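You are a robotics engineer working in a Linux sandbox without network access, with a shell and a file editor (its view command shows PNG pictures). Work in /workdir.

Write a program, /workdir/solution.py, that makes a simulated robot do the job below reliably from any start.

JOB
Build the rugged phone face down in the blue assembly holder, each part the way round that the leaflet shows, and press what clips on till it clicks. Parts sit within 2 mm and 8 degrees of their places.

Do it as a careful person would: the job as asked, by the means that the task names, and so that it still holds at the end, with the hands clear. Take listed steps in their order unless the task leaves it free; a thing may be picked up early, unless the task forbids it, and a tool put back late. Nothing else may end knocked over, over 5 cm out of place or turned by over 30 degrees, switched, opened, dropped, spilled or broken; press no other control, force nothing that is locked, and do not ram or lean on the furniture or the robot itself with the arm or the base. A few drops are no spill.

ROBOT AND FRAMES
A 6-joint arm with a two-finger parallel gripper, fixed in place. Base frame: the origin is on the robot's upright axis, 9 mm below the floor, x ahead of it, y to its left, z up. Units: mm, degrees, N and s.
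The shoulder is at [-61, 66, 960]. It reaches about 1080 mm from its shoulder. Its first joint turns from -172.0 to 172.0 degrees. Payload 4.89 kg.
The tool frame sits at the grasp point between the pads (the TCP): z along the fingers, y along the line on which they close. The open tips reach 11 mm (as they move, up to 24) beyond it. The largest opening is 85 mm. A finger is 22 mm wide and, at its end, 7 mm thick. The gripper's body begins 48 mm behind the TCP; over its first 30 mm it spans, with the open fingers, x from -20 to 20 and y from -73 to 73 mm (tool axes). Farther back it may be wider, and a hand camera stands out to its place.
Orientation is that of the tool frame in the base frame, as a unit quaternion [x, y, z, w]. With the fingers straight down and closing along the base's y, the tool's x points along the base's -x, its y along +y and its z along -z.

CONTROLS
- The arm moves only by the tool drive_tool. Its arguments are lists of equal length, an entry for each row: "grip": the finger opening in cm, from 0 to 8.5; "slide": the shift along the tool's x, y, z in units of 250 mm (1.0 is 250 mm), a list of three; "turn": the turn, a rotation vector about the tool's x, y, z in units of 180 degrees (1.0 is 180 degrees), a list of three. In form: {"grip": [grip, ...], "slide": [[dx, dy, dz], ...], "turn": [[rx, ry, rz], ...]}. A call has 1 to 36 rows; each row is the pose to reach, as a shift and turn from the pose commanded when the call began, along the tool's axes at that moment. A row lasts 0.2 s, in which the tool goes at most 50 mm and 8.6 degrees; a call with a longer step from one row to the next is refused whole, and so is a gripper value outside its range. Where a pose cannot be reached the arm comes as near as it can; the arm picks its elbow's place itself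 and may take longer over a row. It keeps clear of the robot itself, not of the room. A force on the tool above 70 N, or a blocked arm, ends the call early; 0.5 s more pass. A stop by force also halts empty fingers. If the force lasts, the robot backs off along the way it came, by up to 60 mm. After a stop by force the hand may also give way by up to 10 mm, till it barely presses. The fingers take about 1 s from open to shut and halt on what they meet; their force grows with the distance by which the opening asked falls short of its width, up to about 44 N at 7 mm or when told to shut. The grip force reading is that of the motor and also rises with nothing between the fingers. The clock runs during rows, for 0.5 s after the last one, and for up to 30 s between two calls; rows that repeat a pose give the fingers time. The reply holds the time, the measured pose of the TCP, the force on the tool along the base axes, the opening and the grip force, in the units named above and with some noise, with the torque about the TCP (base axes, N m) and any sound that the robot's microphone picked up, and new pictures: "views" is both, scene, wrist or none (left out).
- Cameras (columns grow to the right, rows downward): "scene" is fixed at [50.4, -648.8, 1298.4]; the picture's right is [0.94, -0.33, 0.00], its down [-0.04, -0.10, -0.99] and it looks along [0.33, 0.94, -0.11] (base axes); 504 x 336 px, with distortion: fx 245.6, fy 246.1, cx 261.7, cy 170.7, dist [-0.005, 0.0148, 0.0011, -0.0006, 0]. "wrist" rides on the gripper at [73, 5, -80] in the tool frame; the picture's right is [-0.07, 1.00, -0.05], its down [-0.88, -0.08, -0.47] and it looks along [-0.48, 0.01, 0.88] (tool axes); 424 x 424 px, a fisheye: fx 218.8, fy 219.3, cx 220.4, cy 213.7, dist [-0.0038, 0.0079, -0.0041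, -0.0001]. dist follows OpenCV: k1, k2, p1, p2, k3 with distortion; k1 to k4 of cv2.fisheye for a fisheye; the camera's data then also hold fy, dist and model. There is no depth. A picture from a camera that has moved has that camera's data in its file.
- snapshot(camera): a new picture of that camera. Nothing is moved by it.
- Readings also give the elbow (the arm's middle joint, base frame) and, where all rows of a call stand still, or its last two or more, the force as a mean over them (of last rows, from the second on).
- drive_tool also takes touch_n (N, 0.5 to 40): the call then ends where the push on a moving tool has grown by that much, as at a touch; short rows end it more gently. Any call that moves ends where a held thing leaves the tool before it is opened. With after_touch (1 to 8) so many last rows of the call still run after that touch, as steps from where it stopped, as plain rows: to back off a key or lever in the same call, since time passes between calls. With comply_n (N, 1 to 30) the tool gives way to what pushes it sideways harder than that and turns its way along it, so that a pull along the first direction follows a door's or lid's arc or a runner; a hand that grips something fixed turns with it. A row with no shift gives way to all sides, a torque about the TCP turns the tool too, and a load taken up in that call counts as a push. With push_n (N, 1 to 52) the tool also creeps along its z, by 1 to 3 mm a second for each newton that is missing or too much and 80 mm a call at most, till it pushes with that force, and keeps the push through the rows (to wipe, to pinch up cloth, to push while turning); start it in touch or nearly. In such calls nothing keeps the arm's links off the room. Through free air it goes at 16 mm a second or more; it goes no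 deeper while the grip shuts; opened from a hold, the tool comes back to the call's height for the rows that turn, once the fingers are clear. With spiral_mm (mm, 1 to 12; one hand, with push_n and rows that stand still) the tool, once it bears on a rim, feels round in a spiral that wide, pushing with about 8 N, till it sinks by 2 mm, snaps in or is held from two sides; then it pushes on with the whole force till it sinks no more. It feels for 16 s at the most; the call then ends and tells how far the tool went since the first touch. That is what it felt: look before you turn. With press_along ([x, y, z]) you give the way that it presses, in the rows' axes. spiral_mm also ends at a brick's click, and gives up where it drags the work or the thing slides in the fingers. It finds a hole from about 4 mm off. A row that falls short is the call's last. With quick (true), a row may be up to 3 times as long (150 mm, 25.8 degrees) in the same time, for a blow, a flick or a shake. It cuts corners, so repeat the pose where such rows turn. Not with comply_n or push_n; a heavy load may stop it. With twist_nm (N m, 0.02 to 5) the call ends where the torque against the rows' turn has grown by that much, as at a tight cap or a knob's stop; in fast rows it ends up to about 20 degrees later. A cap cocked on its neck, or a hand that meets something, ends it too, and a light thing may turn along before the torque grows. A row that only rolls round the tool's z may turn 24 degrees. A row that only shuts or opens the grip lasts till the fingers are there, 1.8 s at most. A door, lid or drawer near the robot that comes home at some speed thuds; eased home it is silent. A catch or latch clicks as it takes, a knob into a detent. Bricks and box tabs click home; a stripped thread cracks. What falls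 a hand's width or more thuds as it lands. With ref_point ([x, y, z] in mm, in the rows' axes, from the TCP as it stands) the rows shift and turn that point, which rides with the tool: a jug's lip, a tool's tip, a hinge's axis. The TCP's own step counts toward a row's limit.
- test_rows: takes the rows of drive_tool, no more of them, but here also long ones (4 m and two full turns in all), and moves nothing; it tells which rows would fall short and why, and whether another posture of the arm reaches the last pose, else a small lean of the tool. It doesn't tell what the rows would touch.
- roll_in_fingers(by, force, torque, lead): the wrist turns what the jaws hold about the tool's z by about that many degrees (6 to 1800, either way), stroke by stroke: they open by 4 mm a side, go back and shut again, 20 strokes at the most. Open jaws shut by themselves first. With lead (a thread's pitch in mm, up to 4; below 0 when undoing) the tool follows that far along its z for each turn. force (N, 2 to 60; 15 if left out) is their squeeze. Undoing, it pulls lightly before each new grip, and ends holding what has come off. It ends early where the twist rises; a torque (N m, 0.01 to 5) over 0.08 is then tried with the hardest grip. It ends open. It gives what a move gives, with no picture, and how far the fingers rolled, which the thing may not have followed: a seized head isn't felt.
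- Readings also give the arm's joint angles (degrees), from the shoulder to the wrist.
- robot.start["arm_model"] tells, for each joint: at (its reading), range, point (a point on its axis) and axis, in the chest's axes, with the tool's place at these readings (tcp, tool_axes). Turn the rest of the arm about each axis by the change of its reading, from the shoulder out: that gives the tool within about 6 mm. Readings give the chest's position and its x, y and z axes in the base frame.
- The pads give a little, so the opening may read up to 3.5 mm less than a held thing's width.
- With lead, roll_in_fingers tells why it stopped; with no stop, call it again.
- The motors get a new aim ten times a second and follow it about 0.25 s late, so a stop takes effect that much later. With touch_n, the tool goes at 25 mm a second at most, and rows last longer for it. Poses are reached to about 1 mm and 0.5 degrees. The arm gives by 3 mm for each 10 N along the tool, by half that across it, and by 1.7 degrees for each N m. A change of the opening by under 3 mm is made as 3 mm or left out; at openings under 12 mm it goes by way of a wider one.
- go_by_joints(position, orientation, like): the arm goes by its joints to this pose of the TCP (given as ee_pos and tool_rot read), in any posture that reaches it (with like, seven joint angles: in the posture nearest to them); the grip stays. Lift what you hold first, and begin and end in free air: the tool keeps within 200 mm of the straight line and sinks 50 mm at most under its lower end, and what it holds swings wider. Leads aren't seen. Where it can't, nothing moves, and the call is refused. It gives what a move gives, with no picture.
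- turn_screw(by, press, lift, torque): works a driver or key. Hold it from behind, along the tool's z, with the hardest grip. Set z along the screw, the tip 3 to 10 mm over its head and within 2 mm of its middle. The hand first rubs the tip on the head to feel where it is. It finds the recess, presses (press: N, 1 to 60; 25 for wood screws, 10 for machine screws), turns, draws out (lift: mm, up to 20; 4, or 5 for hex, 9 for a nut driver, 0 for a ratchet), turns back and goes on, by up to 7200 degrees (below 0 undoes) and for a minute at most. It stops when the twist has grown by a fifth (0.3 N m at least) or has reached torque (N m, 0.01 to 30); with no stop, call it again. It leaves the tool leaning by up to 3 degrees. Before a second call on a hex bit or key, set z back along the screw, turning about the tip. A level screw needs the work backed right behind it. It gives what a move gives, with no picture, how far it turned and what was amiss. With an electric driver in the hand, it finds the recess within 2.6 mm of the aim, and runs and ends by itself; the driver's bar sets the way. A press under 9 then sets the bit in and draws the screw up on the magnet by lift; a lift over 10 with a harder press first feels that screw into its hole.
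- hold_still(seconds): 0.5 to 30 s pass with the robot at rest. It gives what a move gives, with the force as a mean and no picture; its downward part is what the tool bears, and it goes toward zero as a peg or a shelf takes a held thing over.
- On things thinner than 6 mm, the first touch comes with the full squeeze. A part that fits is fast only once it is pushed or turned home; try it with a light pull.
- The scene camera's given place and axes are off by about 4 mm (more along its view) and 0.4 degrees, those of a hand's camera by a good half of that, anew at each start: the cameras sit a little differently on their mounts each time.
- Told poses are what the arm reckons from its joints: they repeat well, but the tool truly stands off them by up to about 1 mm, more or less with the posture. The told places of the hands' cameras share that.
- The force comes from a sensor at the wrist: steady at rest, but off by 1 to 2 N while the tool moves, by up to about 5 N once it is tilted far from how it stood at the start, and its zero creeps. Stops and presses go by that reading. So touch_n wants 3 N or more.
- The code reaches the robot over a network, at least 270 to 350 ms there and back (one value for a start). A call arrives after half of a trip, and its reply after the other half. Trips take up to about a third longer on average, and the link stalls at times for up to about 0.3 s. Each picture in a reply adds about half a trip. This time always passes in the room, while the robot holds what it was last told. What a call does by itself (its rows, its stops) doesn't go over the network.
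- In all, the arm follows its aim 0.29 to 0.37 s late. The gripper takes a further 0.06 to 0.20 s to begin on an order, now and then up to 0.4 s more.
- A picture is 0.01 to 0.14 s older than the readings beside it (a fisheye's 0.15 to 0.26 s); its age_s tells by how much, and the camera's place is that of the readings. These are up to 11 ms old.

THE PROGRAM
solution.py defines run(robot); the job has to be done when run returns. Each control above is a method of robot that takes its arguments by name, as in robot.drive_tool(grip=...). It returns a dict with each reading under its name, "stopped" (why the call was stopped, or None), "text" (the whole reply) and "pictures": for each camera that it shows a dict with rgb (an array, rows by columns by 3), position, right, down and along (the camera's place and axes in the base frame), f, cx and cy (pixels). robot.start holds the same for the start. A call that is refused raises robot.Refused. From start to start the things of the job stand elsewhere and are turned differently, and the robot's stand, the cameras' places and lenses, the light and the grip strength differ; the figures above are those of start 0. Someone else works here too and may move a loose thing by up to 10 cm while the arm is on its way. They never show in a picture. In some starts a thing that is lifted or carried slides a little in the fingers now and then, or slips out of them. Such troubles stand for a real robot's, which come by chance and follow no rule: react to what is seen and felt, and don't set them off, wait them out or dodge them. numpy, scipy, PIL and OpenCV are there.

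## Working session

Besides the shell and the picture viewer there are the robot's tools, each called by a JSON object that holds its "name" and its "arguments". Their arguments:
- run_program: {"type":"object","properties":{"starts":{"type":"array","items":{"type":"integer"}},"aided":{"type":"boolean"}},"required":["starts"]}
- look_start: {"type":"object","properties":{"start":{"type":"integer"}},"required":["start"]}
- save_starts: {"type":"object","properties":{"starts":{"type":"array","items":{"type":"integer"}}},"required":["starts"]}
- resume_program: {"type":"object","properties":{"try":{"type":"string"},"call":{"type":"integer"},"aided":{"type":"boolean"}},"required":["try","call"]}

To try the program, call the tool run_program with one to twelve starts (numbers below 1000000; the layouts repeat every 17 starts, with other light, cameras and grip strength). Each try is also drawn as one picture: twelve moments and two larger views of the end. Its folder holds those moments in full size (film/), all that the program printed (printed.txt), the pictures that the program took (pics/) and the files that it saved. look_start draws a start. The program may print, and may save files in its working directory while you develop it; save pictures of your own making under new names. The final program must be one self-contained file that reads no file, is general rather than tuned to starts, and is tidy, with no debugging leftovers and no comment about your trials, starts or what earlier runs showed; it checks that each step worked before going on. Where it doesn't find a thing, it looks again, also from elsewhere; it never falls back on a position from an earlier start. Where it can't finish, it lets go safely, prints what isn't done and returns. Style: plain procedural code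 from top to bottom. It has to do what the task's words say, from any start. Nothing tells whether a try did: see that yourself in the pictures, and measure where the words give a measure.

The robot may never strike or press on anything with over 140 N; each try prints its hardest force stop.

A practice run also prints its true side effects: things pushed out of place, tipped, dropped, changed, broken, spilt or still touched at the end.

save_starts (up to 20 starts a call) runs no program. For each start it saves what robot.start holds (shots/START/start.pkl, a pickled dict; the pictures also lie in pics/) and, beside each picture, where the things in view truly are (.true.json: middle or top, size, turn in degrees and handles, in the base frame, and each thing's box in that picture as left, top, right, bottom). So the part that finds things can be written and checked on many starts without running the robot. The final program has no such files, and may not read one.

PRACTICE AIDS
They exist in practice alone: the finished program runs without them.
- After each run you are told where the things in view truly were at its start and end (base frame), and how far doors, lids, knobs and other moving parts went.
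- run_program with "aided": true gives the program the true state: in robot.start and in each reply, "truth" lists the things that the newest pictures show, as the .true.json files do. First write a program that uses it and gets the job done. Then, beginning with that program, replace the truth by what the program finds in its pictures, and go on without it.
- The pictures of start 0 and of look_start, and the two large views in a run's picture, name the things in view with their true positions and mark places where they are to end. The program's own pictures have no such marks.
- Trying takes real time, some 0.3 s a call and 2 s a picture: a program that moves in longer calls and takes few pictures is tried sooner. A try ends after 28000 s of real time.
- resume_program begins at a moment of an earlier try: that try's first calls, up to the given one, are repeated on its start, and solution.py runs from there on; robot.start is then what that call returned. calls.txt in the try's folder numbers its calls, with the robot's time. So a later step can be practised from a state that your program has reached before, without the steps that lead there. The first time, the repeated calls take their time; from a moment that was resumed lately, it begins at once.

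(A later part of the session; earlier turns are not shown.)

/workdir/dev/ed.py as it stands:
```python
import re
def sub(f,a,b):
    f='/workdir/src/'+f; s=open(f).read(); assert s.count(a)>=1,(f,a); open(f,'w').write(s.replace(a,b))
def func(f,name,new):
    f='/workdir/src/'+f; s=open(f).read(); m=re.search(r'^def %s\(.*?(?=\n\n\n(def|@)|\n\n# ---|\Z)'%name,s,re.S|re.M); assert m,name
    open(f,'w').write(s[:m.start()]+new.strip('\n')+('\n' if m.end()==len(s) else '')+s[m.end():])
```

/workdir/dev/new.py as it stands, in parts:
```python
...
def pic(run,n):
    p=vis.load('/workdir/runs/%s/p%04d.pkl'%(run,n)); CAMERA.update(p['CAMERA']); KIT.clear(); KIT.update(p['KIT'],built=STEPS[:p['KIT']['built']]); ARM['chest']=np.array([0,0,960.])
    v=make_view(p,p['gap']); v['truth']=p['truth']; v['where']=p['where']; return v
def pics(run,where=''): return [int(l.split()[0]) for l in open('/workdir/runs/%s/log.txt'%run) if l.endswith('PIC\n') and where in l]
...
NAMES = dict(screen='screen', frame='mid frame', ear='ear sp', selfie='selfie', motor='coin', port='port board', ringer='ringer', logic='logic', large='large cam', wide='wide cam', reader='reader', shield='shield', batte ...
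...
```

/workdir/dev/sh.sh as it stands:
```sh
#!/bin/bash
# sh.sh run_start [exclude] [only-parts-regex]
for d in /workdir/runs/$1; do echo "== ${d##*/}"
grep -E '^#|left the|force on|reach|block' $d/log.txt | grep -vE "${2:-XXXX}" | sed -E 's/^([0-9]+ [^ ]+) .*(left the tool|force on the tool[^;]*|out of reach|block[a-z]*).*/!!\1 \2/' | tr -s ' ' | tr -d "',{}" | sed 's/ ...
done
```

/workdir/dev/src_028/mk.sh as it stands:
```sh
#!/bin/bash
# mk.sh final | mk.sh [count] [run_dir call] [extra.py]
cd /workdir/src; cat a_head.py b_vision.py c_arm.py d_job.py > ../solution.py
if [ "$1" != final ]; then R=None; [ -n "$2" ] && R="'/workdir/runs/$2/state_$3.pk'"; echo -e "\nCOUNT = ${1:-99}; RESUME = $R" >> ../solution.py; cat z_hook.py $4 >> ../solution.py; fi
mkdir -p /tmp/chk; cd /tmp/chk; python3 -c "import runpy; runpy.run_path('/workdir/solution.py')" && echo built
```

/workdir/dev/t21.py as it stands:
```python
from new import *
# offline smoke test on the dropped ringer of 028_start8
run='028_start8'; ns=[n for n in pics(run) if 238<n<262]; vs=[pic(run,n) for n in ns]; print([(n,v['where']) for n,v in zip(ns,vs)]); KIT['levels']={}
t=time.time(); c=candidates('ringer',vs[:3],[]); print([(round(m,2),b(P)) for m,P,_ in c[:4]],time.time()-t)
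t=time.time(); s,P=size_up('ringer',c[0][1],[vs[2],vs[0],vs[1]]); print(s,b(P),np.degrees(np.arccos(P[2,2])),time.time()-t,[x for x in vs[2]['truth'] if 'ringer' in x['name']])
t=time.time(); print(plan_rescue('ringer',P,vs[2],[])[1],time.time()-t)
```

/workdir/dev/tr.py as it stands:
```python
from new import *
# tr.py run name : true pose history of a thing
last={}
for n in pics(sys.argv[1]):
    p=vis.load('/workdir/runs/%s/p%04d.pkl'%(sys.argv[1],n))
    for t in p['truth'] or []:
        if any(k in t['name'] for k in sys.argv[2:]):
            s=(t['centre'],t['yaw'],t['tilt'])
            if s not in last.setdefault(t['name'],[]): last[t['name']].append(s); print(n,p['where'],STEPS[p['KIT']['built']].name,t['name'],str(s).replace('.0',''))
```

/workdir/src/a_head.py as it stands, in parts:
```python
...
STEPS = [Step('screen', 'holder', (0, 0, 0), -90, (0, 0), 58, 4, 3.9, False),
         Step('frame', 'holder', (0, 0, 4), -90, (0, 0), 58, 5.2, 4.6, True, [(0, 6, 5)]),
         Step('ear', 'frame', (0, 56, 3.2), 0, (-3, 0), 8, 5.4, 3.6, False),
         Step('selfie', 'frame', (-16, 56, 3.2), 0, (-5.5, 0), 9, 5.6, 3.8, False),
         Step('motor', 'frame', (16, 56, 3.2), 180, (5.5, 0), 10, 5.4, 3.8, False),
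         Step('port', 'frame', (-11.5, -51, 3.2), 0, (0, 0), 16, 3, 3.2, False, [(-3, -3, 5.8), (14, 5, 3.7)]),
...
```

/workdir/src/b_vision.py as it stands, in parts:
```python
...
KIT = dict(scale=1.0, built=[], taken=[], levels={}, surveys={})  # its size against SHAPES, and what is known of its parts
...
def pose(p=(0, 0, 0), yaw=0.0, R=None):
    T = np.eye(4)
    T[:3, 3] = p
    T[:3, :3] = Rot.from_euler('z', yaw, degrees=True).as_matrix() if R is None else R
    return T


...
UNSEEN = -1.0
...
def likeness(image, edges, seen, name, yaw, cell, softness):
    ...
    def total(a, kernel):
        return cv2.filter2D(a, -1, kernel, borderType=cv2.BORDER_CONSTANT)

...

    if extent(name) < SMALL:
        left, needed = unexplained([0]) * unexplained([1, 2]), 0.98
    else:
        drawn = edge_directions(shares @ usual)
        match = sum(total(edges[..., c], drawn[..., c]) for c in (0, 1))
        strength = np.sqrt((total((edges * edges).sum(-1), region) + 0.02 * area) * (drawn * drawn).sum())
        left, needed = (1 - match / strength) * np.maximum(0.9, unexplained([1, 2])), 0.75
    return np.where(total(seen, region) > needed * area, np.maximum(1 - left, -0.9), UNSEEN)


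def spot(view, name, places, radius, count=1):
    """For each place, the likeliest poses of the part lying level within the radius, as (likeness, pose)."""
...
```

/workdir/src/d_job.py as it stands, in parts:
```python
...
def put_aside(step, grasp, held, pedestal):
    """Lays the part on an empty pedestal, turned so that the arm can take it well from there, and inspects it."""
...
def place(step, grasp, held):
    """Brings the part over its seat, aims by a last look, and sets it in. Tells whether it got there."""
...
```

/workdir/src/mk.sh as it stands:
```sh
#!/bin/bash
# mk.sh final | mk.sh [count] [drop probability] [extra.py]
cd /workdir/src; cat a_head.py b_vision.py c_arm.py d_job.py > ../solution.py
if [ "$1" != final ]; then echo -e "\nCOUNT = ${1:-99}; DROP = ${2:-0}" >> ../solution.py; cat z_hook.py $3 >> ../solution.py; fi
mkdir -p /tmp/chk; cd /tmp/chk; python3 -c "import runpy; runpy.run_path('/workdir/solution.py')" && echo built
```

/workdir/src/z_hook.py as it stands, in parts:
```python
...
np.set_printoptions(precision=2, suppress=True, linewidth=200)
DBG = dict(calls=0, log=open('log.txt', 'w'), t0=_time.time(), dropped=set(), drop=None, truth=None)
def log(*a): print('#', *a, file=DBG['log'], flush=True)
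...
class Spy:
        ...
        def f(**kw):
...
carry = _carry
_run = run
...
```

```bash
cd /workdir; grep STATE runs/028_start4/log.txt | tail -1; grep STATE runs/027_start2/log.txt | tail -1; cd dev; cat > t22.py <<'E'
from new import *
cv2.setNumThreads(1)
v=pic('028_start8',244); P=pose((680,15,748))
for n in ('ringer','port','selfie','guard','shield','ear','bumper'):
    o=[]
    for r in (120,3,11):
        t=time.time(); spot(v,n,[P],r,8); o.append(round(time.time()-t,3))
    print(n,o)
a=np.random.rand(290,290).astype('f'); 
for m in (290,50):
  for k in (25,39,55):
    K=np.random.rand(k,k).astype('f'); t=time.time(); [cv2.filter2D(a[:m,:m],-1,K,borderType=0) for _ in range(10)]; t1=time.time(); [cv2.matchTemplate(a[:max(m,k),:max(m,k)],K,cv2.TM_CCORR) for _ in range(10)]; print(m,k,round((t1-t)*100,2),round((time.time()-t1)*100,2))
E
python3 t22.py
```

```text
# STATE bumper 586 wall 1578 cpu 197
# STATE bumper 601 wall 1192 cpu 203
ringer [0.949, 0.104, 0.115]
port [2.194, 0.258, 0.296]
selfie [0.263, 0.022, 0.024]
guard [1.63, 0.207, 0.22]
shield [0.942, 0.108, 0.118]
ear [0.607, 0.05, 0.063]
bumper [0.059, 0.005, 0.005]
290 25 3.65 0.43
290 39 3.76 0.77
290 55 5.13 0.77
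50 25 0.34 0.02
50 39 0.39 0.22
50 55 0.47 0.25
```

```bash
cd /workdir/dev; python3 - <<'E'
from ed import *
sub('b_vision.py',"return cv2.filter2D(a, -1, kernel, borderType=cv2.BORDER_CONSTANT)","return cv2.matchTemplate(np.float32(a), np.float32(kernel), cv2.TM_CCORR)")
sub('b_vision.py',"return np.where(total(seen, region) > needed * area, np.maximum(1 - left, -0.9), UNSEEN)","return np.pad(np.where(total(seen, region) > needed * area, np.maximum(1 - left, -0.9), UNSEEN), half)")
E
python3 t22.py | head -7; python3 t21.py | cut -c1-220; ../src/mk.sh 99 0.6
```

```text
ringer [0.225, 0.056, 0.069]
port [0.492, 0.15, 0.195]
selfie [0.046, 0.014, 0.017]
guard [0.336, 0.115, 0.138]
shield [0.213, 0.057, 0.071]
ear [0.086, 0.033, 0.042]
bumper [0.016, 0.004, 0.002]
[(242, 'look_down'), (244, 'look_down'), (246, 'inspect/look_over'), (248, 'inspect/look_over'), (250, 'inspect/look_over'), (252, 'look_down'), (254, 'look_down'), (256, 'look_down'), (258, 'inspect/look_over'), (260, '
[(np.float64(0.85), '(680.4 14.9 748.0 y10.6)'), (np.float64(0.22), '(685.8 32.5 748.0 y95.3)'), (np.float64(-0.36), '(703.6 -102.2 748.0 y42.4)'), (np.float64(-0.41), '(665.4 11.8 748.0 y108.0)')] 4.436298847198486
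0.5750363886563861 (681.1 15.3 751.5 y16.5) 1.6269926604802287 1.893894910812378 [{'name': 'ringer speaker', 'centre': [681.0, 15.0, 755.0], 'size': [20.0, 16.0, 6.0], 'yaw': 16.0, 'tilt': 0, 'foot_top_z': [752.0, 758.0]
Grasp(point=(np.float64(-1.7763568394002505e-15), np.float64(-8.0), np.float64(0.0)), side=90, width=np.float64(19.741050452825206), lean=0) 0.11601686477661133
built
```

{"name": "run_program", "arguments": {"starts": [0,5,11,15], "aided": true}}

```text
start 0: the program crashed; ended at 275 s after 131 calls; force stops 0; side effects: rp frame is still touched; picture: runs/031_start0/film.png
truly, at the start (base frame, mm): touch screen module middle [572.0, 721.0, 764.0], turned -89.0 degrees; rugged phone battery middle [710.0, 636.0, 765.0], turned -89.0 degrees; metal mid frame middle [573.0, 634.0, 764.0], turned -89.0 degrees; orange back shell middle [574.0, 547.0, 767.0], turned -89.0 degrees; black lens guard middle [645.0, 182.0, 764.0], turned -90.0 degrees
truly, at the end (base frame, mm): touch screen module middle [674.0, 379.0, 761.0], turned -86.0 degrees; logic board middle [712.0, 726.0, 763.0], turned -69.0 degrees; coin motor middle [692.0, 257.0, 764.0], turned 97.0 degrees; rugged phone battery middle [710.0, 636.0, 765.0], turned -89.0 degrees; metal mid frame middle [573.0, 634.0, 776.0], turned -89.0 degrees; large camera middle [746.0, 257.0, 765.0], turned 88.0 degrees; blue wide camera middle [745.0, 206.0, 765.0], turned -90.0 degrees; orange back shell middle [574.0, 547.0, 767.0], turned -89.0 degrees; black lens guard middle [645.0, 182.0, 764.0], turned -90.0 degrees; phone parts board middle [628.0, 635.0, 759.0], turned -89.0 degrees; leaflet middle [939.0, 488.0, 883.0], turned -89.0 degrees
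Traceback (most recent call last):
  File "solution.py", line 1215, in run
    _run(Spy(robot))
    ~~~~^^^^^^^^^^^^
  File "solution.py", line 1120, in run
    build()
    ~~~~~^^
  File "solution.py", line 1113, in build
    if not install(step, find(step)):
           ~~~~~~~^^^^^^^^^^^^^^^^^^
  File "solution.py", line 1214, in <lambda>
    _i = install; globals()['install'] = lambda s, p: len(KIT['built']) < COUNT and (_i(s, p) or log('GAVEUP') or DROP > 0 and s.name not in ('screen', 'frame', 'logic', 'shell'))
                                                                                     ~~^^^^^^
  File "solution.py", line 1090, in install
    elif place(step, grasp, held) and seated(step, grasp.side):
         ~~~~~^^^^^^^^^^^^^^^^^^^
  File "solution.py", line 1167, in _w
    r = f(*a, **k); t = say(r, *a, **k)
  File "solution.py", line 1002, in place
    if not carry(step, grasp, raised(seat(step) @ inv(held), 13 if step.on == 'shell' else hover)):
           ~~~~~^^^^^^^^^^^^^^^^^^^^^^^^^^^^^^^^^^^^^^^^^^^^^^^^^^^^^^^^^^^^^^^^^^^^^^^^^^^^^^^^^^
  File "solution.py", line 1208, in _carry
    if step not in DBG['dropped'] and DBG['rng'].random() < DROP: DBG['drop'] = DBG['rng'].random(); DBG['dropped'].add(step)
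       ^^^^^^^^^^^^^^^^^^^^^^^^^^
TypeError: unhashable type: 'list'

start 5: the program crashed; ended at 171 s after 90 calls; force stops 0; side effects: rp frame is still touched; picture: runs/031_start5/film.png
truly, at the start (base frame, mm): touch screen module middle [593.0, 706.0, 751.0], turned -74.0 degrees; logic board middle [717.0, 741.0, 750.0], turned -74.0 degrees; ringer speaker middle [788.0, 135.0, 752.0], turned -95.0 degrees; green port board middle [690.0, 265.0, 752.0], turned -65.0 degrees; rugged phone battery middle [739.0, 662.0, 752.0], turned -74.0 degrees; metal mid frame middle [615.0, 627.0, 751.0], turned -74.0 degrees; copper shield can middle [826.0, 198.0, 751.0], turned -75.0 degrees; orange link strip middle [761.0, 584.0, 751.0], turned -74.0 degrees; orange back shell middle [637.0, 548.0, 754.0], turned -74.0 degrees; black lens guard middle [713.0, 194.0, 751.0], turned -75.0 degrees; phone parts board middle [665.0, 641.0, 746.0], turned -74.0 degrees; module board middle [739.0, 201.0, 743.0], turned -75.0 degrees
truly, at the end (base frame, mm): touch screen module middle [723.0, 423.0, 748.0], turned -85.0 degrees; logic board middle [717.0, 741.0, 750.0], turned -74.0 degrees; ringer speaker middle [788.0, 135.0, 752.0], turned -95.0 degrees; green port board middle [690.0, 265.0, 752.0], turned -65.0 degrees; rugged phone battery middle [739.0, 662.0, 752.0], turned -74.0 degrees; metal mid frame middle [615.0, 626.0, 763.0], turned -74.0 degrees; large camera middle [803.0, 292.0, 752.0], turned -49.0 degrees; copper shield can middle [826.0, 198.0, 751.0], turned -75.0 degrees; orange link strip middle [761.0, 584.0, 751.0], turned -74.0 degrees; orange back shell middle [637.0, 548.0, 754.0], turned -74.0 degrees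; black lens guard middle [713.0, 194.0, 751.0], turned -75.0 degrees; phone parts board middle [665.0, 641.0, 746.0], turned -74.0 degrees; leaflet middle [1009.0, 475.0, 874.0], turned -94.0 degrees; module board middle [739.0, 201.0, 743.0], turned -75.0 degrees
Traceback (most recent call last):
  File "solution.py", line 1215, in run
    _run(Spy(robot))
    ~~~~^^^^^^^^^^^^
  File "solution.py", line 1120, in run
    build()
    ~~~~~^^
  File "solution.py", line 1113, in build
    if not install(step, find(step)):
           ~~~~~~~^^^^^^^^^^^^^^^^^^
  File "solution.py", line 1214, in <lambda>
    _i = install; globals()['install'] = lambda s, p: len(KIT['built']) < COUNT and (_i(s, p) or log('GAVEUP') or DROP > 0 and s.name not in ('screen', 'frame', 'logic', 'shell'))
                                                                                     ~~^^^^^^
  File "solution.py", line 1090, in install
    elif place(step, grasp, held) and seated(step, grasp.side):
         ~~~~~^^^^^^^^^^^^^^^^^^^
  File "solution.py", line 1167, in _w
    r = f(*a, **k); t = say(r, *a, **k)
  File "solution.py", line 1002, in place
    if not carry(step, grasp, raised(seat(step) @ inv(held), 13 if step.on == 'shell' else hover)):
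           ~~~~~^^^^^^^^^^^^^^^^^^^^^^^^^^^^^^^^^^^^^^^^^^^^^^^^^^^^^^^^^^^^^^^^^^^^^^^^^^^^^^^^^^
  File "solution.py", line 1208, in _carry
    if step not in DBG['dropped'] and DBG['rng'].random() < DROP: DBG['drop'] = DBG['rng'].random(); DBG['dropped'].add(step)
       ^^^^^^^^^^^^^^^^^^^^^^^^^^
TypeError: unhashable type: 'list'

start 11: the program crashed; ended at 176 s after 89 calls; force stops 0; side effects: rp frame is still touched; picture: runs/031_start11/film.png
truly, at the start (base frame, mm): touch screen module middle [624.0, 725.0, 745.0], turned -92.0 degrees; logic board middle [751.0, 722.0, 744.0], turned 100.0 degrees; ringer speaker middle [700.0, 113.0, 746.0], turned -91.0 degrees; green port board middle [655.0, 272.0, 746.0], turned -91.0 degrees; rugged phone battery middle [751.0, 640.0, 746.0], turned -92.0 degrees; metal mid frame middle [621.0, 643.0, 745.0], turned -92.0 degrees; copper shield can middle [749.0, 167.0, 745.0], turned -70.0 degrees; orange link strip middle [748.0, 560.0, 745.0], turned -92.0 degrees; orange back shell middle [619.0, 561.0, 748.0], turned -92.0 degrees; black lens guard middle [653.0, 193.0, 745.0], turned -91.0 degrees; square microscope column middle [615.0, -31.0, 758.0], turned -91.0 degrees; white focus mount middle [667.0, -152.0, 765.0], turned -91.0 degrees; black column foot middle [534.0, -150.0, 757.0], turned -91.0 degrees; stereo microscope head middle [794.0, -145.0, 792.0], turned -91.0 degrees; stand parts board middle [669.0, -112.0, 738.0], turned -91.0 degrees; microscope base middle [676.0, -329.0, 740.0], turned -91.0 degrees
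truly, at the end (base frame, mm): touch screen module middle [696.0, 381.0, 742.0], turned -91.0 degrees; logic board middle [751.0, 722.0, 744.0], turned 100.0 degrees; red selfie camera middle [704.0, 270.0, 746.0], turned -91.0 degrees; green port board middle [655.0, 272.0, 746.0], turned -91.0 degrees; rugged phone battery middle [751.0, 640.0, 746.0], turned -92.0 degrees; metal mid frame middle [621.0, 644.0, 757.0], turned -92.0 degrees; large camera middle [751.0, 270.0, 746.0], turned 97.0 degrees; blue wide camera middle [751.0, 217.0, 746.0], turned -91.0 degrees; orange link strip middle [748.0, 560.0, 745.0], turned -91.0 degrees; orange back shell middle [619.0, 561.0, 748.0], turned -92.0 degrees; phone parts board middle [673.0, 642.0, 740.0], turned -92.0 degrees; leaflet middle [943.0, 421.0, 874.0], turned -94.0 degrees
Traceback (most recent call last):
  File "solution.py", line 1215, in run
    _run(Spy(robot))
    ~~~~^^^^^^^^^^^^
  File "solution.py", line 1120, in run
    build()
    ~~~~~^^
  File "solution.py", line 1113, in build
    if not install(step, find(step)):
           ~~~~~~~^^^^^^^^^^^^^^^^^^
  File "solution.py", line 1214, in <lambda>
    _i = install; globals()['install'] = lambda s, p: len(KIT['built']) < COUNT and (_i(s, p) or log('GAVEUP') or DROP > 0 and s.name not in ('screen', 'frame', 'logic', 'shell'))
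                                                                                     ~~^^^^^^
  File "solution.py", line 1090, in install
    elif place(step, grasp, held) and seated(step, grasp.side):
         ~~~~~^^^^^^^^^^^^^^^^^^^
  File "solution.py", line 1167, in _w
    r = f(*a, **k); t = say(r, *a, **k)
  File "solution.py", line 1002, in place
    if not carry(step, grasp, raised(seat(step) @ inv(held), 13 if step.on == 'shell' else hover)):
           ~~~~~^^^^^^^^^^^^^^^^^^^^^^^^^^^^^^^^^^^^^^^^^^^^^^^^^^^^^^^^^^^^^^^^^^^^^^^^^^^^^^^^^^
  File "solution.py", line 1208, in _carry
    if step not in DBG['dropped'] and DBG['rng'].random() < DROP: DBG['drop'] = DBG['rng'].random(); DBG['dropped'].add(step)
       ^^^^^^^^^^^^^^^^^^^^^^^^^^
TypeError: unhashable type: 'list'

start 15: the program crashed; ended at 171 s after 87 calls; force stops 0; side effects: rp frame is still touched; picture: runs/031_start15/film.png
truly, at the start (base frame, mm): touch screen module middle [556.0, 650.0, 762.0], turned -66.0 degrees; logic board middle [674.0, 706.0, 762.0], turned -84.0 degrees; ringer speaker middle [764.0, 88.0, 763.0], turned 119.0 degrees; green port board middle [697.0, 228.0, 763.0], turned 78.0 degrees; rugged phone battery middle [707.0, 629.0, 763.0], turned -66.0 degrees; metal mid frame middle [590.0, 576.0, 763.0], turned -66.0 degrees; copper shield can middle [803.0, 140.0, 763.0], turned -83.0 degrees; orange link strip middle [740.0, 557.0, 763.0], turned -66.0 degrees; orange back shell middle [624.0, 502.0, 765.0], turned -66.0 degrees; black lens guard middle [702.0, 152.0, 763.0], turned -83.0 degrees; square microscope column middle [644.0, -72.0, 775.0], turned -86.0 degrees; black column foot middle [575.0, -196.0, 774.0],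 turned -86.0 degrees; stand parts board middle [705.0, -146.0, 756.0], turned -86.0 degrees; white focus mount middle [706.0, -186.0, 782.0], turned -86.0 degrees; module board middle [727.0, 155.0, 754.0], turned -83.0 degrees; stereo microscope head middle [831.0, -168.0, 809.0], turned -86.0 degrees
truly, at the end (base frame, mm): touch screen module middle [687.0, 347.0, 759.0], turned -86.0 degrees; logic board middle [674.0, 706.0, 762.0], turned -84.0 degrees; rugged phone battery middle [707.0, 629.0, 763.0], turned -66.0 degrees; metal mid frame middle [590.0, 576.0, 774.0], turned -65.0 degrees; orange back shell middle [624.0, 502.0, 765.0], turned -66.0 degrees; black lens guard middle [702.0, 152.0, 763.0], turned -83.0 degrees; phone parts board middle [637.0, 597.0, 757.0], turned -66.0 degrees; leaflet middle [945.0, 416.0, 871.0], turned -89.0 degrees; module board middle [727.0, 155.0, 754.0], turned -83.0 degrees
Traceback (most recent call last):
  File "solution.py", line 1215, in run
    _run(Spy(robot))
    ~~~~^^^^^^^^^^^^
  File "solution.py", line 1120, in run
    build()
    ~~~~~^^
  File "solution.py", line 1113, in build
    if not install(step, find(step)):
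           ~~~~~~~^^^^^^^^^^^^^^^^^^
  File "solution.py", line 1214, in <lambda>
    _i = install; globals()['install'] = lambda s, p: len(KIT['built']) < COUNT and (_i(s, p) or log('GAVEUP') or DROP > 0 and s.name not in ('screen', 'frame', 'logic', 'shell'))
                                                                                     ~~^^^^^^
  File "solution.py", line 1090, in install
    elif place(step, grasp, held) and seated(step, grasp.side):
         ~~~~~^^^^^^^^^^^^^^^^^^^
  File "solution.py", line 1167, in _w
    r = f(*a, **k); t = say(r, *a, **k)
  File "solution.py", line 1002, in place
    if not carry(step, grasp, raised(seat(step) @ inv(held), 13 if step.on == 'shell' else hover)):
           ~~~~~^^^^^^^^^^^^^^^^^^^^^^^^^^^^^^^^^^^^^^^^^^^^^^^^^^^^^^^^^^^^^^^^^^^^^^^^^^^^^^^^^^
  File "solution.py", line 1208, in _carry
    if step not in DBG['dropped'] and DBG['rng'].random() < DROP: DBG['drop'] = DBG['rng'].random(); DBG['dropped'].add(step)
       ^^^^^^^^^^^^^^^^^^^^^^^^^^
TypeError: unhashable type: 'list'
```

```bash
cd /workdir/dev; python3 - <<'E'
from ed import *
sub('z_hook.py',"dropped=set()","dropped=[]"); sub('z_hook.py',"DBG['dropped'].add","DBG['dropped'].append")
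sub('z_hook.py',"    _run(Spy(robot))","    try: _run(Spy(robot))\n    except Exception as e:\n        import traceback; log('CRASH', repr(e)[:150], [(f.name, f.lineno) for f in traceback.extract_tb(e.__traceback__)][-4:])")
E
cat > dr.sh <<'E'
#!/bin/bash
# drop / anomaly report
/workdir/dev/sh.sh "$1" '^# fit|cands|spot|picked|plan|placed|touch|click[0-9N]' '==|SLID|LOST|PICKFAIL|NOCLICK|NOTFLAT|!!|SIZE|CRASH|REJECT' | sed -E 's/ wall [0-9]+ cpu [0-9]+//; s/ \(the readings.*stop\)//; s/force on the tool passed its limit at//; s/ l0//g; s/STATE //; s/ place.carry.travel left the tool; @[0-9]+ LOST/ drop/; s/ put_aside.carry.travel left the tool/ dropA/; s/rescue /R/g; s/ at / /g' | grep -v '^END$' | cut -c1-${2:-600}
E
chmod +x dr.sh; ./dr.sh '031*'; ../src/mk.sh 99 0.6
```

```text
== 031_start0
!!71 drop; @93 SIZE .83 (-57 187 13) t0/0 err1; Rs270 0 33; screen 123
== 031_start11
== 031_start15
== 031_start5
built
```

{"name": "run_program", "arguments": {"starts": [0,5,11,15], "aided": true}}

```text
start 0: the program ran to its end; ended at 7666 s after 3951 calls; force stops 1, the hardest at 70 N; side effects: none; picture: runs/032_start0/film.png
truly, at the start (base frame, mm): touch screen module middle [572.0, 721.0, 764.0], turned -89.0 degrees; rugged phone battery middle [710.0, 636.0, 765.0], turned -89.0 degrees; metal mid frame middle [573.0, 634.0, 764.0], turned -89.0 degrees; orange back shell middle [574.0, 547.0, 767.0], turned -89.0 degrees; black lens guard middle [645.0, 182.0, 764.0], turned -90.0 degrees
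truly, at the end (base frame, mm): touch screen module middle [674.0, 379.0, 761.0], turned -87.0 degrees; logic board middle [706.0, 381.0, 767.0], turned -86.0 degrees; red selfie camera middle [730.0, 313.0, 752.0], turned -73.0 degrees; ear speaker middle [711.0, 246.0, 757.0], turned -92.0 degrees; coin motor middle [687.0, 255.0, 760.0], turned 91.0 degrees; ringer speaker middle [625.0, 362.0, 769.0], turned 94.0 degrees; green port board middle [623.0, 387.0, 769.0], turned -86.0 degrees; rugged phone battery middle [661.0, 378.0, 769.0], turned -86.0 degrees; metal mid frame middle [674.0, 379.0, 765.0], turned -86.0 degrees; large camera middle [739.0, 300.0, 752.0], turned -93.0 degrees; blue wide camera middle [714.0, 381.0, 771.0], turned -176.0 degrees; copper shield can middle [710.0, 365.0, 770.0], turned -86.0 degrees; white card reader middle [696.0, 396.0, 770.0], turned 94.0 degrees; orange link strip middle [661.0, 377.0, 770.0], turned -83.0 degrees; orange back shell middle [573.0, 634.0, 760.0], turned -90.0 degrees; black lens guard middle [645.0, 178.0, 764.0], turned -89.0 degrees
Not built in: shell, guard, bumper, bumper, bumper, bumper

start 5: the program ran to its end; ended at 5342 s after 2913 calls; force stops 0; side effects: none; picture: runs/032_start5/film.png
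truly, at the start (base frame, mm): touch screen module middle [593.0, 706.0, 751.0], turned -74.0 degrees; logic board middle [717.0, 741.0, 750.0], turned -74.0 degrees; ringer speaker middle [788.0, 135.0, 752.0], turned -95.0 degrees; green port board middle [690.0, 265.0, 752.0], turned -65.0 degrees; rugged phone battery middle [739.0, 662.0, 752.0], turned -74.0 degrees; metal mid frame middle [615.0, 627.0, 751.0], turned -74.0 degrees; copper shield can middle [826.0, 198.0, 751.0], turned -75.0 degrees; orange link strip middle [761.0, 584.0, 751.0], turned -74.0 degrees; orange back shell middle [637.0, 548.0, 754.0], turned -74.0 degrees; black lens guard middle [713.0, 194.0, 751.0], turned -75.0 degrees; phone parts board middle [665.0, 641.0, 746.0], turned -74.0 degrees; module board middle [739.0, 201.0, 743.0], turned -75.0 degrees
truly, at the end (base frame, mm): touch screen module middle [722.0, 423.0, 748.0], turned -85.0 degrees; logic board middle [610.0, 574.0, 738.0], turned -99.0 degrees; coin motor middle [655.0, 259.0, 745.0], turned 115.0 degrees; ringer speaker middle [619.0, 606.0, 744.0], turned 85.0 degrees; green port board middle [674.0, 430.0, 756.0], turned -86.0 degrees; rugged phone battery middle [735.0, 725.0, 752.0], turned -90.0 degrees; metal mid frame middle [722.0, 423.0, 752.0], turned -85.0 degrees; copper shield can middle [826.0, 198.0, 751.0], turned -75.0 degrees; white card reader middle [836.0, 149.0, 751.0], turned 109.0 degrees; orange link strip middle [616.0, 691.0, 756.0], turned -173.0 degrees; orange back shell middle [608.0, 660.0, 754.0], turned -94.0 degrees; black lens guard middle [713.0, 194.0, 751.0], turned -75.0 degrees; black rubber bumper middle [653.0, 204.0, 752.0], turned -75.0 degrees; black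 rubber bumper middle [665.0, 156.0, 752.0], turned -75.0 degrees; phone parts board middle [666.0, 728.0, 746.0], turned -94.0 degrees; leaflet middle [1009.0, 475.0, 874.0], turned -94.0 degrees
Not built in: logic, large, wide, reader, shield, battery, link, shell, guard, bumper, bumper, bumper, bumper

start 11: the program ran to its end; ended at 1760 s after 807 calls; force stops 0; side effects: none; picture: runs/032_start11/film.png
truly, at the start (base frame, mm): touch screen module middle [624.0, 725.0, 745.0], turned -92.0 degrees; logic board middle [751.0, 722.0, 744.0], turned 100.0 degrees; ringer speaker middle [700.0, 113.0, 746.0], turned -91.0 degrees; green port board middle [655.0, 272.0, 746.0], turned -91.0 degrees; rugged phone battery middle [751.0, 640.0, 746.0], turned -92.0 degrees; metal mid frame middle [621.0, 643.0, 745.0], turned -92.0 degrees; copper shield can middle [749.0, 167.0, 745.0], turned -70.0 degrees; orange link strip middle [748.0, 560.0, 745.0], turned -92.0 degrees; orange back shell middle [619.0, 561.0, 748.0], turned -92.0 degrees; black lens guard middle [653.0, 193.0, 745.0], turned -91.0 degrees; square microscope column middle [615.0, -31.0, 758.0], turned -91.0 degrees; white focus mount middle [667.0, -152.0, 765.0], turned -91.0 degrees; black column foot middle [534.0, -150.0, 757.0], turned -91.0 degrees; stereo microscope head middle [794.0, -145.0, 792.0], turned -91.0 degrees; stand parts board middle [669.0, -112.0, 738.0], turned -91.0 degrees; microscope base middle [676.0, -329.0, 740.0], turned -91.0 degrees
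truly, at the end (base frame, mm): touch screen module middle [696.0, 381.0, 742.0], turned -91.0 degrees; logic board middle [621.0, 644.0, 750.0], turned 88.0 degrees; ear speaker middle [749.0, 380.0, 749.0], turned 89.0 degrees; ringer speaker middle [648.0, 369.0, 750.0], turned 89.0 degrees; green port board middle [648.0, 392.0, 749.0], turned -92.0 degrees; rugged phone battery middle [751.0, 640.0, 746.0], turned -92.0 degrees; metal mid frame middle [696.0, 381.0, 746.0], turned -91.0 degrees; orange link strip middle [748.0, 560.0, 745.0], turned -92.0 degrees; orange back shell middle [620.0, 563.0, 748.0], turned -92.0 degrees; black lens guard middle [653.0, 193.0, 745.0], turned -91.0 degrees; black rubber bumper middle [606.0, 269.0, 746.0], turned 68.0 degrees; black rubber bumper middle [603.0, 218.0, 746.0], turned -94.0 degrees; phone parts board middle [674.0, 643.0, 740.0], turned -92.0 degrees; leaflet middle [943.0, 421.0, 874.0], turned -94.0 degrees
Not built in: logic, large, wide, reader, shield, battery, link, shell, guard, bumper, bumper, bumper, bumper

start 15: the program ran to its end; ended at 7095 s after 3617 calls; force stops 0; side effects: none; picture: runs/032_start15/film.png
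truly, at the start (base frame, mm): touch screen module middle [556.0, 650.0, 762.0], turned -66.0 degrees; logic board middle [674.0, 706.0, 762.0], turned -84.0 degrees; ringer speaker middle [764.0, 88.0, 763.0], turned 119.0 degrees; green port board middle [697.0, 228.0, 763.0], turned 78.0 degrees; rugged phone battery middle [707.0, 629.0, 763.0], turned -66.0 degrees; metal mid frame middle [590.0, 576.0, 763.0], turned -66.0 degrees; copper shield can middle [803.0, 140.0, 763.0], turned -83.0 degrees; orange link strip middle [740.0, 557.0, 763.0], turned -66.0 degrees; orange back shell middle [624.0, 502.0, 765.0], turned -66.0 degrees; black lens guard middle [702.0, 152.0, 763.0], turned -83.0 degrees; square microscope column middle [644.0, -72.0, 775.0], turned -86.0 degrees; black column foot middle [575.0, -196.0, 774.0], turned -86.0 degrees; stand parts board middle [705.0, -146.0, 756.0], turned -86.0 degrees; white focus mount middle [706.0, -186.0, 782.0], turned -86.0 degrees; module board middle [727.0, 155.0, 754.0], turned -83.0 degrees; stereo microscope head middle [831.0, -168.0, 809.0], turned -86.0 degrees
truly, at the end (base frame, mm): 
Not built in: logic, large, wide, reader, shield, battery, link, shell, guard, bumper, bumper, bumper, bumper
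```

```bash
cd /workdir/dev; ./dr.sh '032*'
```

```text
== 032_start0
!!69 drop; @91 SIZE .82 (-57 192 13) t0/0 err1; Rs270 0 33; !!110 place/carry/travel left the tool; @112 LOST; @132 SIZE .87 (-98 328 3) t0/0 err0; Rs270 0 0; screen 170
!!179 drop; @201 SIZE .85 (-43 108 -7) t7/7 err1; Rs270 0 33; !!238 seated/clicks_home  70 N; frame 240
!!250 drop; @272 SIZE .64 FALSE(-32 -123 1); @282 SIZE -1.39 FALSE(50 -224 -4); @292 SIZE .59 FALSE(-32 -123 2); @342 SIZE .50 FALSE(4 170 3); @352 SIZE -.57 FALSE(-60 201 -8); @362 SIZE -2.38 FALSE(-0 -235 -31); Rs180 8 -0; @366 PICKFAIL; @386 SIZE .66 FALSE(-33 -119 1); Rs0 4 0; @390 PICKFAIL; @410 SIZE .63 FALSE(-31 -124 2); @420 SIZE .59 FALSE(-31 -124 1); @430 SIZE -2.31 FALSE(-2 -229 -24); @480 SIZE .52 FALSE(4 171 3); @490 SIZE .56 FALSE(58 271 3); @500 SIZE -.07 FALSE(-52 192 8); Rs90 0 8; @506 PICKFAIL; @526 SIZE .66 FALSE(-32 -121 1); Rs180 4 -0; @529 PICKFAIL; @549 SIZE .62 FALSE(-3
@924 REJECT; !!933 drop; @955 SIZE -1.12 FALSE(69 -22 4); @965 SIZE -.07 FALSE(174 -27 6); @975 SIZE -1.04 FALSE(49 -34 -1); @1025 SIZE .91 FALSE(-47 148 7); Rs180 8 -0; @1031 PICKFAIL; @1051 SIZE .92 FALSE(-47 149 7); Rs270 -0 -8; @1055 PICKFAIL; @1075 SIZE .91 FALSE(-48 148 7); Rs180 -8 0; @1079 PICKFAIL; @1099 SIZE .92 FALSE(-48 149 7); Rs270 0 4; @1103 PICKFAIL; @1123 SIZE .91 FALSE(-47 148 7); Rs180 0 0; @1127 PICKFAIL; @1147 SIZE .91 FALSE(-47 149 7); Rs270 0 8; @1151 PICKFAIL; @1171 SIZE .91 FALSE(-47 148 7); Rs270 -0 -8; @1175 PICKFAIL; @1195 SIZE .91 FALSE(-47 149 7); Rs180 -8 0; @119
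@1227 REJECT; @1229 REJECT; @1231 REJECT; @1245 REJECT; @1247 REJECT; @1249 REJECT; @1299 SIZE -.19 FALSE(-29 -124 4); @1309 SIZE .71 FALSE(-47 146 7); Rs180 0 0; @1313 PICKFAIL; @1333 SIZE .47 FALSE(-6 173 3); @1343 SIZE .47 FALSE(-6 174 2); @1353 SIZE .69 FALSE(-47 146 7); Rs180 8 -0; @1359 PICKFAIL; @1379 SIZE .45 FALSE(-6 174 3); @1389 SIZE .71 FALSE(-47 146 7); Rs270 0 0; @1393 PICKFAIL; @1413 SIZE .46 FALSE(-6 174 3); @1423 SIZE .58 FALSE(-47 146 8); @1433 SIZE .47 FALSE(-6 174 3); @1483 SIZE -.23 FALSE(-29 -124 4); @1493 SIZE -.01 FALSE(58 -70 -11); @1503 SIZE .70 FALSE(-159 149 7); Rs9
@1873 REJECT; @1887 REJECT; @1937 SIZE .87 (-24 -131 2) t49/50 err0; Rs90 0 0; @1943 PICKFAIL; @1963 SIZE .85 (-24 -133 2) t51/51 err1; Rs270 l14 -0 -8; @1967 PICKFAIL; @1987 SIZE .87 (-24 -132 2) t50/51 err1; Rs90 0 8; port 2025
@2027 REJECT; ringer 2050
!!2062 dropA; @2084 SIZE .77 (-77 272 3) t0/0 err1; Rs0 12 0; !!2097 pick/settle left the tool; logic 2131
!!2140 drop; @2162 SIZE -.60 FALSE(30 -18 1); @2172 SIZE -.53 FALSE(30 -18 1); @2182 SIZE .19 FALSE(188 -47 27); @2232 SIZE .11 FALSE(-158 189 6); @2242 SIZE .12 FALSE(-158 149 6); @2252 SIZE .30 FALSE(-47 148 6); NOTFOUND; GAVEUP; large 2252
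@2324 REJECT; @2326 REJECT; @2328 REJECT; !!2343 drop; @2365 SIZE .78 (23 197 0) t12/12 err0; Rs0 0 0; !!2384 place/carry/travel left the tool; @2386 LOST; @2406 SIZE .81 (-34 72 -5) t14/13 err1; Rs0 0 0; battery 2440
@2451 PICKFAIL; @2471 SIZE .80 (22 167 -1) t8/4 err1; Rs270 2 41; @2475 PICKFAIL; @2495 SIZE .80 (23 167 -1) t11/4 err1; Rs270 2 25; !!2501 dropA; @2523 SIZE .84 (-103 259 2) t5/4 err2; Rs270 2 33; link 2557
NOTFLAT; @2611 SIZE -.19 FALSE(-51 149 11); @2621 SIZE -.42 FALSE(-48 -2 8); @2631 SIZE -.40 FALSE(8 17 8); NOTFOUND; GAVEUP; NOTFLAT; @2685 SIZE .91 FALSE(-47 149 7); Rs180 8 -0; @2691 PICKFAIL; @2711 SIZE .91 FALSE(-47 148 7); Rs270 -0 -8; @2715 PICKFAIL; @2735 SIZE .91 FALSE(-47 149 7); Rs270 0 8; @2739 PICKFAIL; @2759 SIZE .91 FALSE(-46 148 7); Rs180 -4 0; @2763 PICKFAIL; @2783 SIZE .91 FALSE(-47 148 7); Rs270 0 0; @2787 PICKFAIL; @2807 SIZE .91 FALSE(-46 149 7); Rs180 -8 0; @2811 PICKFAIL; @2831 SIZE .91 FALSE(-46 149 7); Rs180 8 -0; @2837 PICKFAIL; @2857 SIZE .91 FALSE(-46 146 7); Rs270 
== 032_start11
!!166 drop; @188 SIZE .84 (16 -88 -4) t12/0 err0; Rs270 0 0; @199 REJECT; @219 SIZE -1.28 FALSE(-88 240 4); @229 SIZE .79 FALSE(-129 200 7); Rs180 -4 0; @233 PICKFAIL; @253 SIZE -1.58 FALSE(-89 246 -3); @263 SIZE .71 FALSE(-129 200 7); Rs270 0 8; @267 PICKFAIL; @287 SIZE -2.61 FALSE(-91 246 -19); @297 SIZE .67 FALSE(-129 200 7); Rs270 -0 -8; @301 PICKFAIL; @321 SIZE .75 FALSE(-24 160 7); Rs180 8 -0; @327 PICKFAIL; @347 SIZE .82 FALSE(-24 160 7); Rs270 -0 -8; @351 PICKFAIL; @371 SIZE .80 FALSE(-24 160 7); Rs270 0 8; @375 PICKFAIL; @395 SIZE .78 FALSE(-128 201 7); Rs90 -0 -8; @399 PICKFAIL; @419
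SLID true [ 1.3 -.4 1.7] y-0 tilt 3; port 478
!!507 dropA; @529 SIZE .73 (-52 277 3) t1/0 err0; Rs90 0 0; @550 REJECT; @570 SIZE .74 (-74 264 8) t1/0 err1; Rs90 0 0; @584 REJECT; @604 SIZE .75 (-74 263 8) t1/0 err1; Rs90 0 0; @615 REJECT; @635 SIZE .73 (-74 263 9) t1/0 err1; Rs90 0 0; @647 REJECT; @667 SIZE .75 (-74 263 8) t1/0 err1; Rs90 0 0; @678 REJECT; @698 SIZE .75 (-75 263 8) t1/0 err1; Rs90 0 0; @710 REJECT; @730 SIZE .74 (-74 263 9) t0/0 err0; Rs90 0 0; @741 REJECT; @761 SIZE .74 (-74 263 8) t0/0 err1; Rs90 0 0; @773 REJECT; @793 SIZE .74 (-75 263 9) t1/0 err1; Rs90 0 0; @806 REJECT; GAVEUP; END
== 032_start15
!!92 drop; @114 SIZE .81 (-96 229 2) t0/0 err2; Rs270 0 0; frame 153
!!162 drop; @184 SIZE .68 FALSE(9 -111 1); Rs180 8 -0; @190 PICKFAIL; @210 SIZE -.10 FALSE(51 -109 3); @220 SIZE -2.43 FALSE(93 -212 -13); @270 SIZE .49 FALSE(24 202 3); @280 SIZE .49 FALSE(34 303 3); @290 SIZE .47 FALSE(45 278 3); Rs180 8 -0; @319 SIZE -.16 FALSE(-96 229 -5); @329 SIZE .13 FALSE(-43 237 -3); @339 SIZE .48 FALSE(11 272 3); @389 SIZE .56 FALSE(6 300 3); @399 SIZE -.09 FALSE(58 -111 5); @409 SIZE -1.42 FALSE(88 -209 -6); Rs180 l-2 8 -0; @413 PICKFAIL; @433 SIZE .49 FALSE(6 299 3); @443 SIZE .47 FALSE(11 272 3); @453 SIZE .39 FALSE(-47 232 -4); @503 SIZE -.02 FALSE(57 -112 3); @5
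!!1106 drop; @1128 SIZE .50 FALSE(53 -9 7); @1138 SIZE .48 FALSE(54 -10 9); @1148 SIZE -.70 FALSE(52 19 6); @1198 SIZE .88 FALSE(-77 169 7); Rs180 8 -0; @1202 PICKFAIL; @1222 SIZE .87 FALSE(-77 169 7); Rs270 -0 -8; @1226 PICKFAIL; @1246 SIZE .87 FALSE(-77 169 7); Rs180 8 -0; @1250 PICKFAIL; @1270 SIZE .88 FALSE(-77 169 7); Rs180 -8 0; @1274 PICKFAIL; @1294 SIZE .89 FALSE(-77 169 7); Rs270 0 0; @1298 PICKFAIL; @1318 SIZE .89 FALSE(-77 169 7); Rs90 0 0; @1322 PICKFAIL; @1342 SIZE .89 FALSE(-77 169 7); Rs270 -0 -8; @1346 PICKFAIL; @1366 SIZE .88 FALSE(-77 169 7); Rs90 -0 -8; @1370 PICKFAIL; @1390
!!1406 drop; @1428 SIZE .24 FALSE(-2 -53 -10); @1438 SIZE -.97 FALSE(114 -192 8); @1488 SIZE .45 FALSE(7 302 3); @1498 SIZE .45 FALSE(10 269 4); @1508 SIZE -.55 FALSE(-85 153 -7); Rs180 8 -0; @1515 PICKFAIL; @1535 SIZE .46 FALSE(10 290 4); @1545 SIZE .45 FALSE(18 258 4); @1555 SIZE .37 FALSE(-45 233 -4); @1605 SIZE -.90 FALSE(-95 170 -12); @1615 SIZE -.69 FALSE(-84 226 21); @1625 SIZE .47 FALSE(54 -9 9); Rs270 0 8; @1646 REJECT; @1666 SIZE .46 FALSE(10 290 4); @1676 SIZE -.65 FALSE(-55 235 21); @1686 SIZE -.49 FALSE(-83 230 22); @1736 SIZE .45 FALSE(18 258 3); @1746 SIZE -1.02 FALSE(-92 173 27
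@2464 REJECT; @2526 SIZE .14 FALSE(-82 37 0); @2536 SIZE -1.73 FALSE(83 12 -16); @2546 SIZE -2.13 FALSE(-68 -22 -12); NOTFOUND; GAVEUP; port 2546
!!2555 drop; @2577 SIZE .86 (23 -152 -3) t1/0 err0; Rs0 0 0; @2596 PICKFAIL; @2616 SIZE .84 (-98 228 -1) t2/2 err0; Rs90 -0 -8; @2622 PICKFAIL; @2642 SIZE .79 (-98 228 -1) t7/6 err0; Rs90 0 8; @2648 PICKFAIL; @2668 SIZE .77 (-95 226 -1) t8/7 err1; Rs180 -8 0; @2672 PICKFAIL; @2692 SIZE .78 (-95 226 -2) t8/7 err1; Rs180 8 -0; @2696 PICKFAIL; @2716 SIZE .76 (-95 226 -1) t8/7 err1; Rs90 -0 -8; @2720 PICKFAIL; @2740 SIZE .77 (-95 226 -1) t8/7 err1; Rs90 0 4; @2744 PICKFAIL; @2764 SIZE .76 (-95 226 -1) t8/7 err1; Rs180 -4 0; @2768 PICKFAIL; GAVEUP; ringer 2768
@2770 REJECT; @2772 REJECT; @2774 REJECT; !!2789 dropA; @2811 SIZE .76 (-35 356 3) t0/0 err1; Rs0 l-4 0 0; @2823 REJECT; @2843 SIZE .64 (-97 230 8) t12/12 err1; @2853 SIZE .42 FALSE(2 247 -1); @2863 SIZE .40 FALSE(-136 219 13); @2913 SIZE .33 FALSE(-38 -293 -2); @2923 SIZE .38 FALSE(-60 -115 -4); @2933 SIZE -1.82 FALSE(-228 -277 -18); Rs0 -6 0; @2944 REJECT; @2964 SIZE .65 (-96 230 8) t12/12 err1; @2974 SIZE .42 FALSE(2 247 -1); @2984 SIZE .39 FALSE(-135 219 14); @3034 SIZE .32 FALSE(-37 -293 -5); @3044 SIZE .33 FALSE(-37 -293 -4); @3054 SIZE .38 FALSE(-60 -115 -5); Rs0 -6 0; @3066 REJECT; @30
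== 032_start5
!!137 drop; @159 SIZE .92 (44 -81 -9) t12/0 err1; Rs90 0 0; ear 189
@191 REJECT; @193 REJECT; !!202 drop; @224 SIZE .79 (-1 -158 -4) t14/0 err1; Rs180 4 -0; selfie 257
!!266 drop; @288 SIZE .60 FALSE(-24 -160 2); @298 SIZE -.80 FALSE(105 -238 10); @308 SIZE -.07 FALSE(108 -225 5); @358 SIZE .46 FALSE(10 157 4); @368 SIZE -.35 FALSE(-29 113 -3); @378 SIZE -.44 FALSE(-125 92 31); Rs180 8 -0; @384 PICKFAIL; @404 SIZE .10 FALSE(-30 -160 4); @414 SIZE -.46 FALSE(97 -213 6); @424 SIZE -.47 FALSE(98 -220 20); @474 SIZE .44 FALSE(10 157 3); @484 SIZE -.69 FALSE(-43 131 28); @494 SIZE -1.38 FALSE(-121 83 -13); Rs180 0 0; @515 REJECT; @535 SIZE -.59 FALSE(-107 190 27); @545 SIZE .38 FALSE(34 262 4); @555 SIZE -.39 FALSE(-94 173 8); @605 SIZE -.09 FALSE(-30 -160 3); @6
@1327 REJECT; @1350 PICKFAIL; @1370 SIZE .89 (-40 -157 1) t33/33 err1; Rs270 0 0; @1388 PICKFAIL; @1408 SIZE .85 (-107 199 5) t5/9 err1; Rs0 8 0; !!1420 dropA; @1442 SIZE .85 (-112 207 6) t13/13 err1; Rs0 -8 0; SLID true [1.8 . 3.4] y-1 tilt 0; RUB 1.2; RUB 2.2; port 1492
@1554 SIZE -.56 FALSE(-35 -29 -1); @1564 SIZE .36 FALSE(43 -24 2); @1574 SIZE -.61 FALSE(35 34 -1); Rs0 l8 8 0; @1581 PICKFAIL; @1602 SIZE .60 FALSE(-47 -17 5); @1612 SIZE -.48 FALSE(-37 -32 1); @1622 SIZE -.47 FALSE(-43 23 1); @1672 SIZE .37 FALSE(43 -23 2); @1682 SIZE -.56 FALSE(37 34 -6); @1692 SIZE .81 (66 -288 3) t0/0 err1; Rs180 0 0; !!1698 dropA; @1720 SIZE .44 (50 -245 2) t8/47 err5; @1730 SIZE -.53 FALSE(82 -134 4); @1740 SIZE -.50 FALSE(-6 -229 -0); @1790 SIZE -.46 FALSE(-37 -33 -2); @1800 SIZE .33 FALSE(43 -23 3); @1810 SIZE -.91 FALSE(-59 5 -4); Rs90 0 0; @1816 PICKFAIL; @1836 SIZE
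@2623 REJECT; @2625 REJECT; @2627 REJECT; @2649 REJECT; @2669 SIZE .79 (-111 151 -9) t1/0 err1; Rs0 0 0; !!2685 dropA; @2707 SIZE .84 (-117 150 -9) t1/0 err1; Rs0 0 0; @2718 REJECT; @2738 SIZE .77 (-112 173 -3) t17/17 err2; Rs0 6 0; @2755 REJECT; @2775 SIZE .82 (-112 146 -9) t1/0 err2; Rs0 0 0; !!2779 pick left the tool; @2781 PICKFAIL; @2801 SIZE .80 (-107 147 -10) t1/0 err2; Rs0 -12 0; !!2805 pick left the tool; @2807 PICKFAIL; @2827 SIZE .81 (-102 146 -9) t1/0 err1; Rs0 12 0; !!2831 pick left the tool; @2833 PICKFAIL; @2853 SIZE .81 (-98 146 -9) t1/0 err2; Rs0 0 0; @2864 REJECT; @2884 SIZE 
```

```bash
cd /workdir/dev; cat > t23.py <<'E'
from new import *
# true pose after each drop
for d in sorted(glob.glob('/workdir/runs/'+sys.argv[1])):
    run=d.split('/')[-1]; ps=pics(run); out=[]
    for l in open(d+'/log.txt'):
        if 'left the tool' in l and 'carry' in l:
            n=int(l.split()[0]); at=np.array(eval(l[l.index('['):l.index(']')+1])); found=None
            for m in [p for p in ps if p>n][:6]:
                v=pic(run,m); name=STEPS[len(KIT['built'])].name
                ts=sorted([t for t in v['truth'] or [] if NAMES[name] in t['name']],key=lambda t:np.linalg.norm(t['centre']-at))
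                if ts: found=ts[0]; break
            H=KIT['holder'][:3,3]
            out.append('%d %s %s'%(n,name,'unseen' if not found else '%s t%d d%.0f'%(np.round(found['centre']-H).astype(int),found['tilt'],np.linalg.norm((found['centre']-at)[:2]))))
    print(run,'; '.join(out).replace('  ',' '))
E
python3 t23.py '032*'; python3 tr.py 032_start11 selfie | head -5;  python3 tr.py 032_start11 logic "phone parts"| head -12; python3 tr.py 032_start15 "phone parts" "module b"| head -12; python3 tr.py 032_start5 "phone parts" "module b"| head -12
```

```text
032_start0 69 screen [-56 192 16] t0 d41; 110 screen [-98 328  6] t0 d42; 179 frame [-43 108 -3] t7 d38; 250 ear [ 39 -130  -1] t180 d39; 933 selfie [ 57 -70 -6] t180 d22; 2062 logic [-76 272  5] t0 d28; 2140 large [ 65 -80 -6] t180 d31; 2343 battery [ 23 198  4] t12 d35; 2384 battery [-33 73 -1] t13 d38; 2501 link [-103 257  6] t4 d28; 3589 shell [-29 44  7] t24 d14
032_start11 166 selfie [ 16 -88 -1] t0 d24; 507 logic [-52 276  4] t0 d27
032_start15 92 frame [-97 229  6] t0 d1; 162 ear unseen; 1106 selfie unseen; 1406 motor unseen; 2555 ringer unseen; 2789 logic [-36 355  5] t0 d29
032_start5 137 ear [ 45 -82 -6] t0 d23; 202 selfie [ -1 -160  0] t0 d37; 266 motor [ -67 -164  0] t180 d29; 1420 port [-111 207  9] t13 d12; 1698 ringer [ 49 -251  6] t47 d37; 2685 logic [-116 149  -7] t0 d55
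4 find_holder/look_down screen red selfie camera ([704, 270, 746], -91, 0)
170 track_down/survey/look_down selfie red selfie camera ([712, 293, 739], -74, 0)
199 put_aside/inspect/look_over selfie red selfie camera ([623, 644, 746], -2, 0)
2 find_holder/look_down screen logic board ([751, 722, 744], 100, 0)
6 find_holder/look_down screen phone parts board ([673, 642, 740], -92, 0)
511 track_down/survey/look_down logic logic board ([644, 657, 744], 91, 0)
550 put_aside/inspect/look_over logic logic board ([622, 644, 750], 89, 0)
550 put_aside/inspect/look_over logic phone parts board ([674, 643, 740], -92, 0)
584 put_aside/inspect/look_over logic logic board ([622, 644, 750], 88, 0)
647 put_aside/inspect/look_over logic logic board ([622, 643, 750], 88, 0)
773 put_aside/inspect/look_over logic logic board ([621, 644, 750], 88, 0)
2 find_holder/look_down screen module board ([727, 155, 754], -83, 0)
2 find_holder/look_down screen phone parts board ([637, 597, 757], -66, 0)
234 track_down/survey/look_down ear module board ([724, 156, 754], -82, 0)
301 track_down/survey/look_down ear phone parts board ([598, 612, 757], -78, 0)
1517 track_down/survey/look_down motor phone parts board ([598, 611, 757], -78, 0)
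2009 track_down/survey/look_down motor phone parts board ([595, 611, 757], -78, 0)
2 find_holder/look_down screen module board ([739, 201, 743], -75, 0)
6 find_holder/look_down screen phone parts board ([665, 641, 746], -74, 0)
1937 put_aside/inspect/look_over ringer phone parts board ([666, 728, 746], -94, 0)
```

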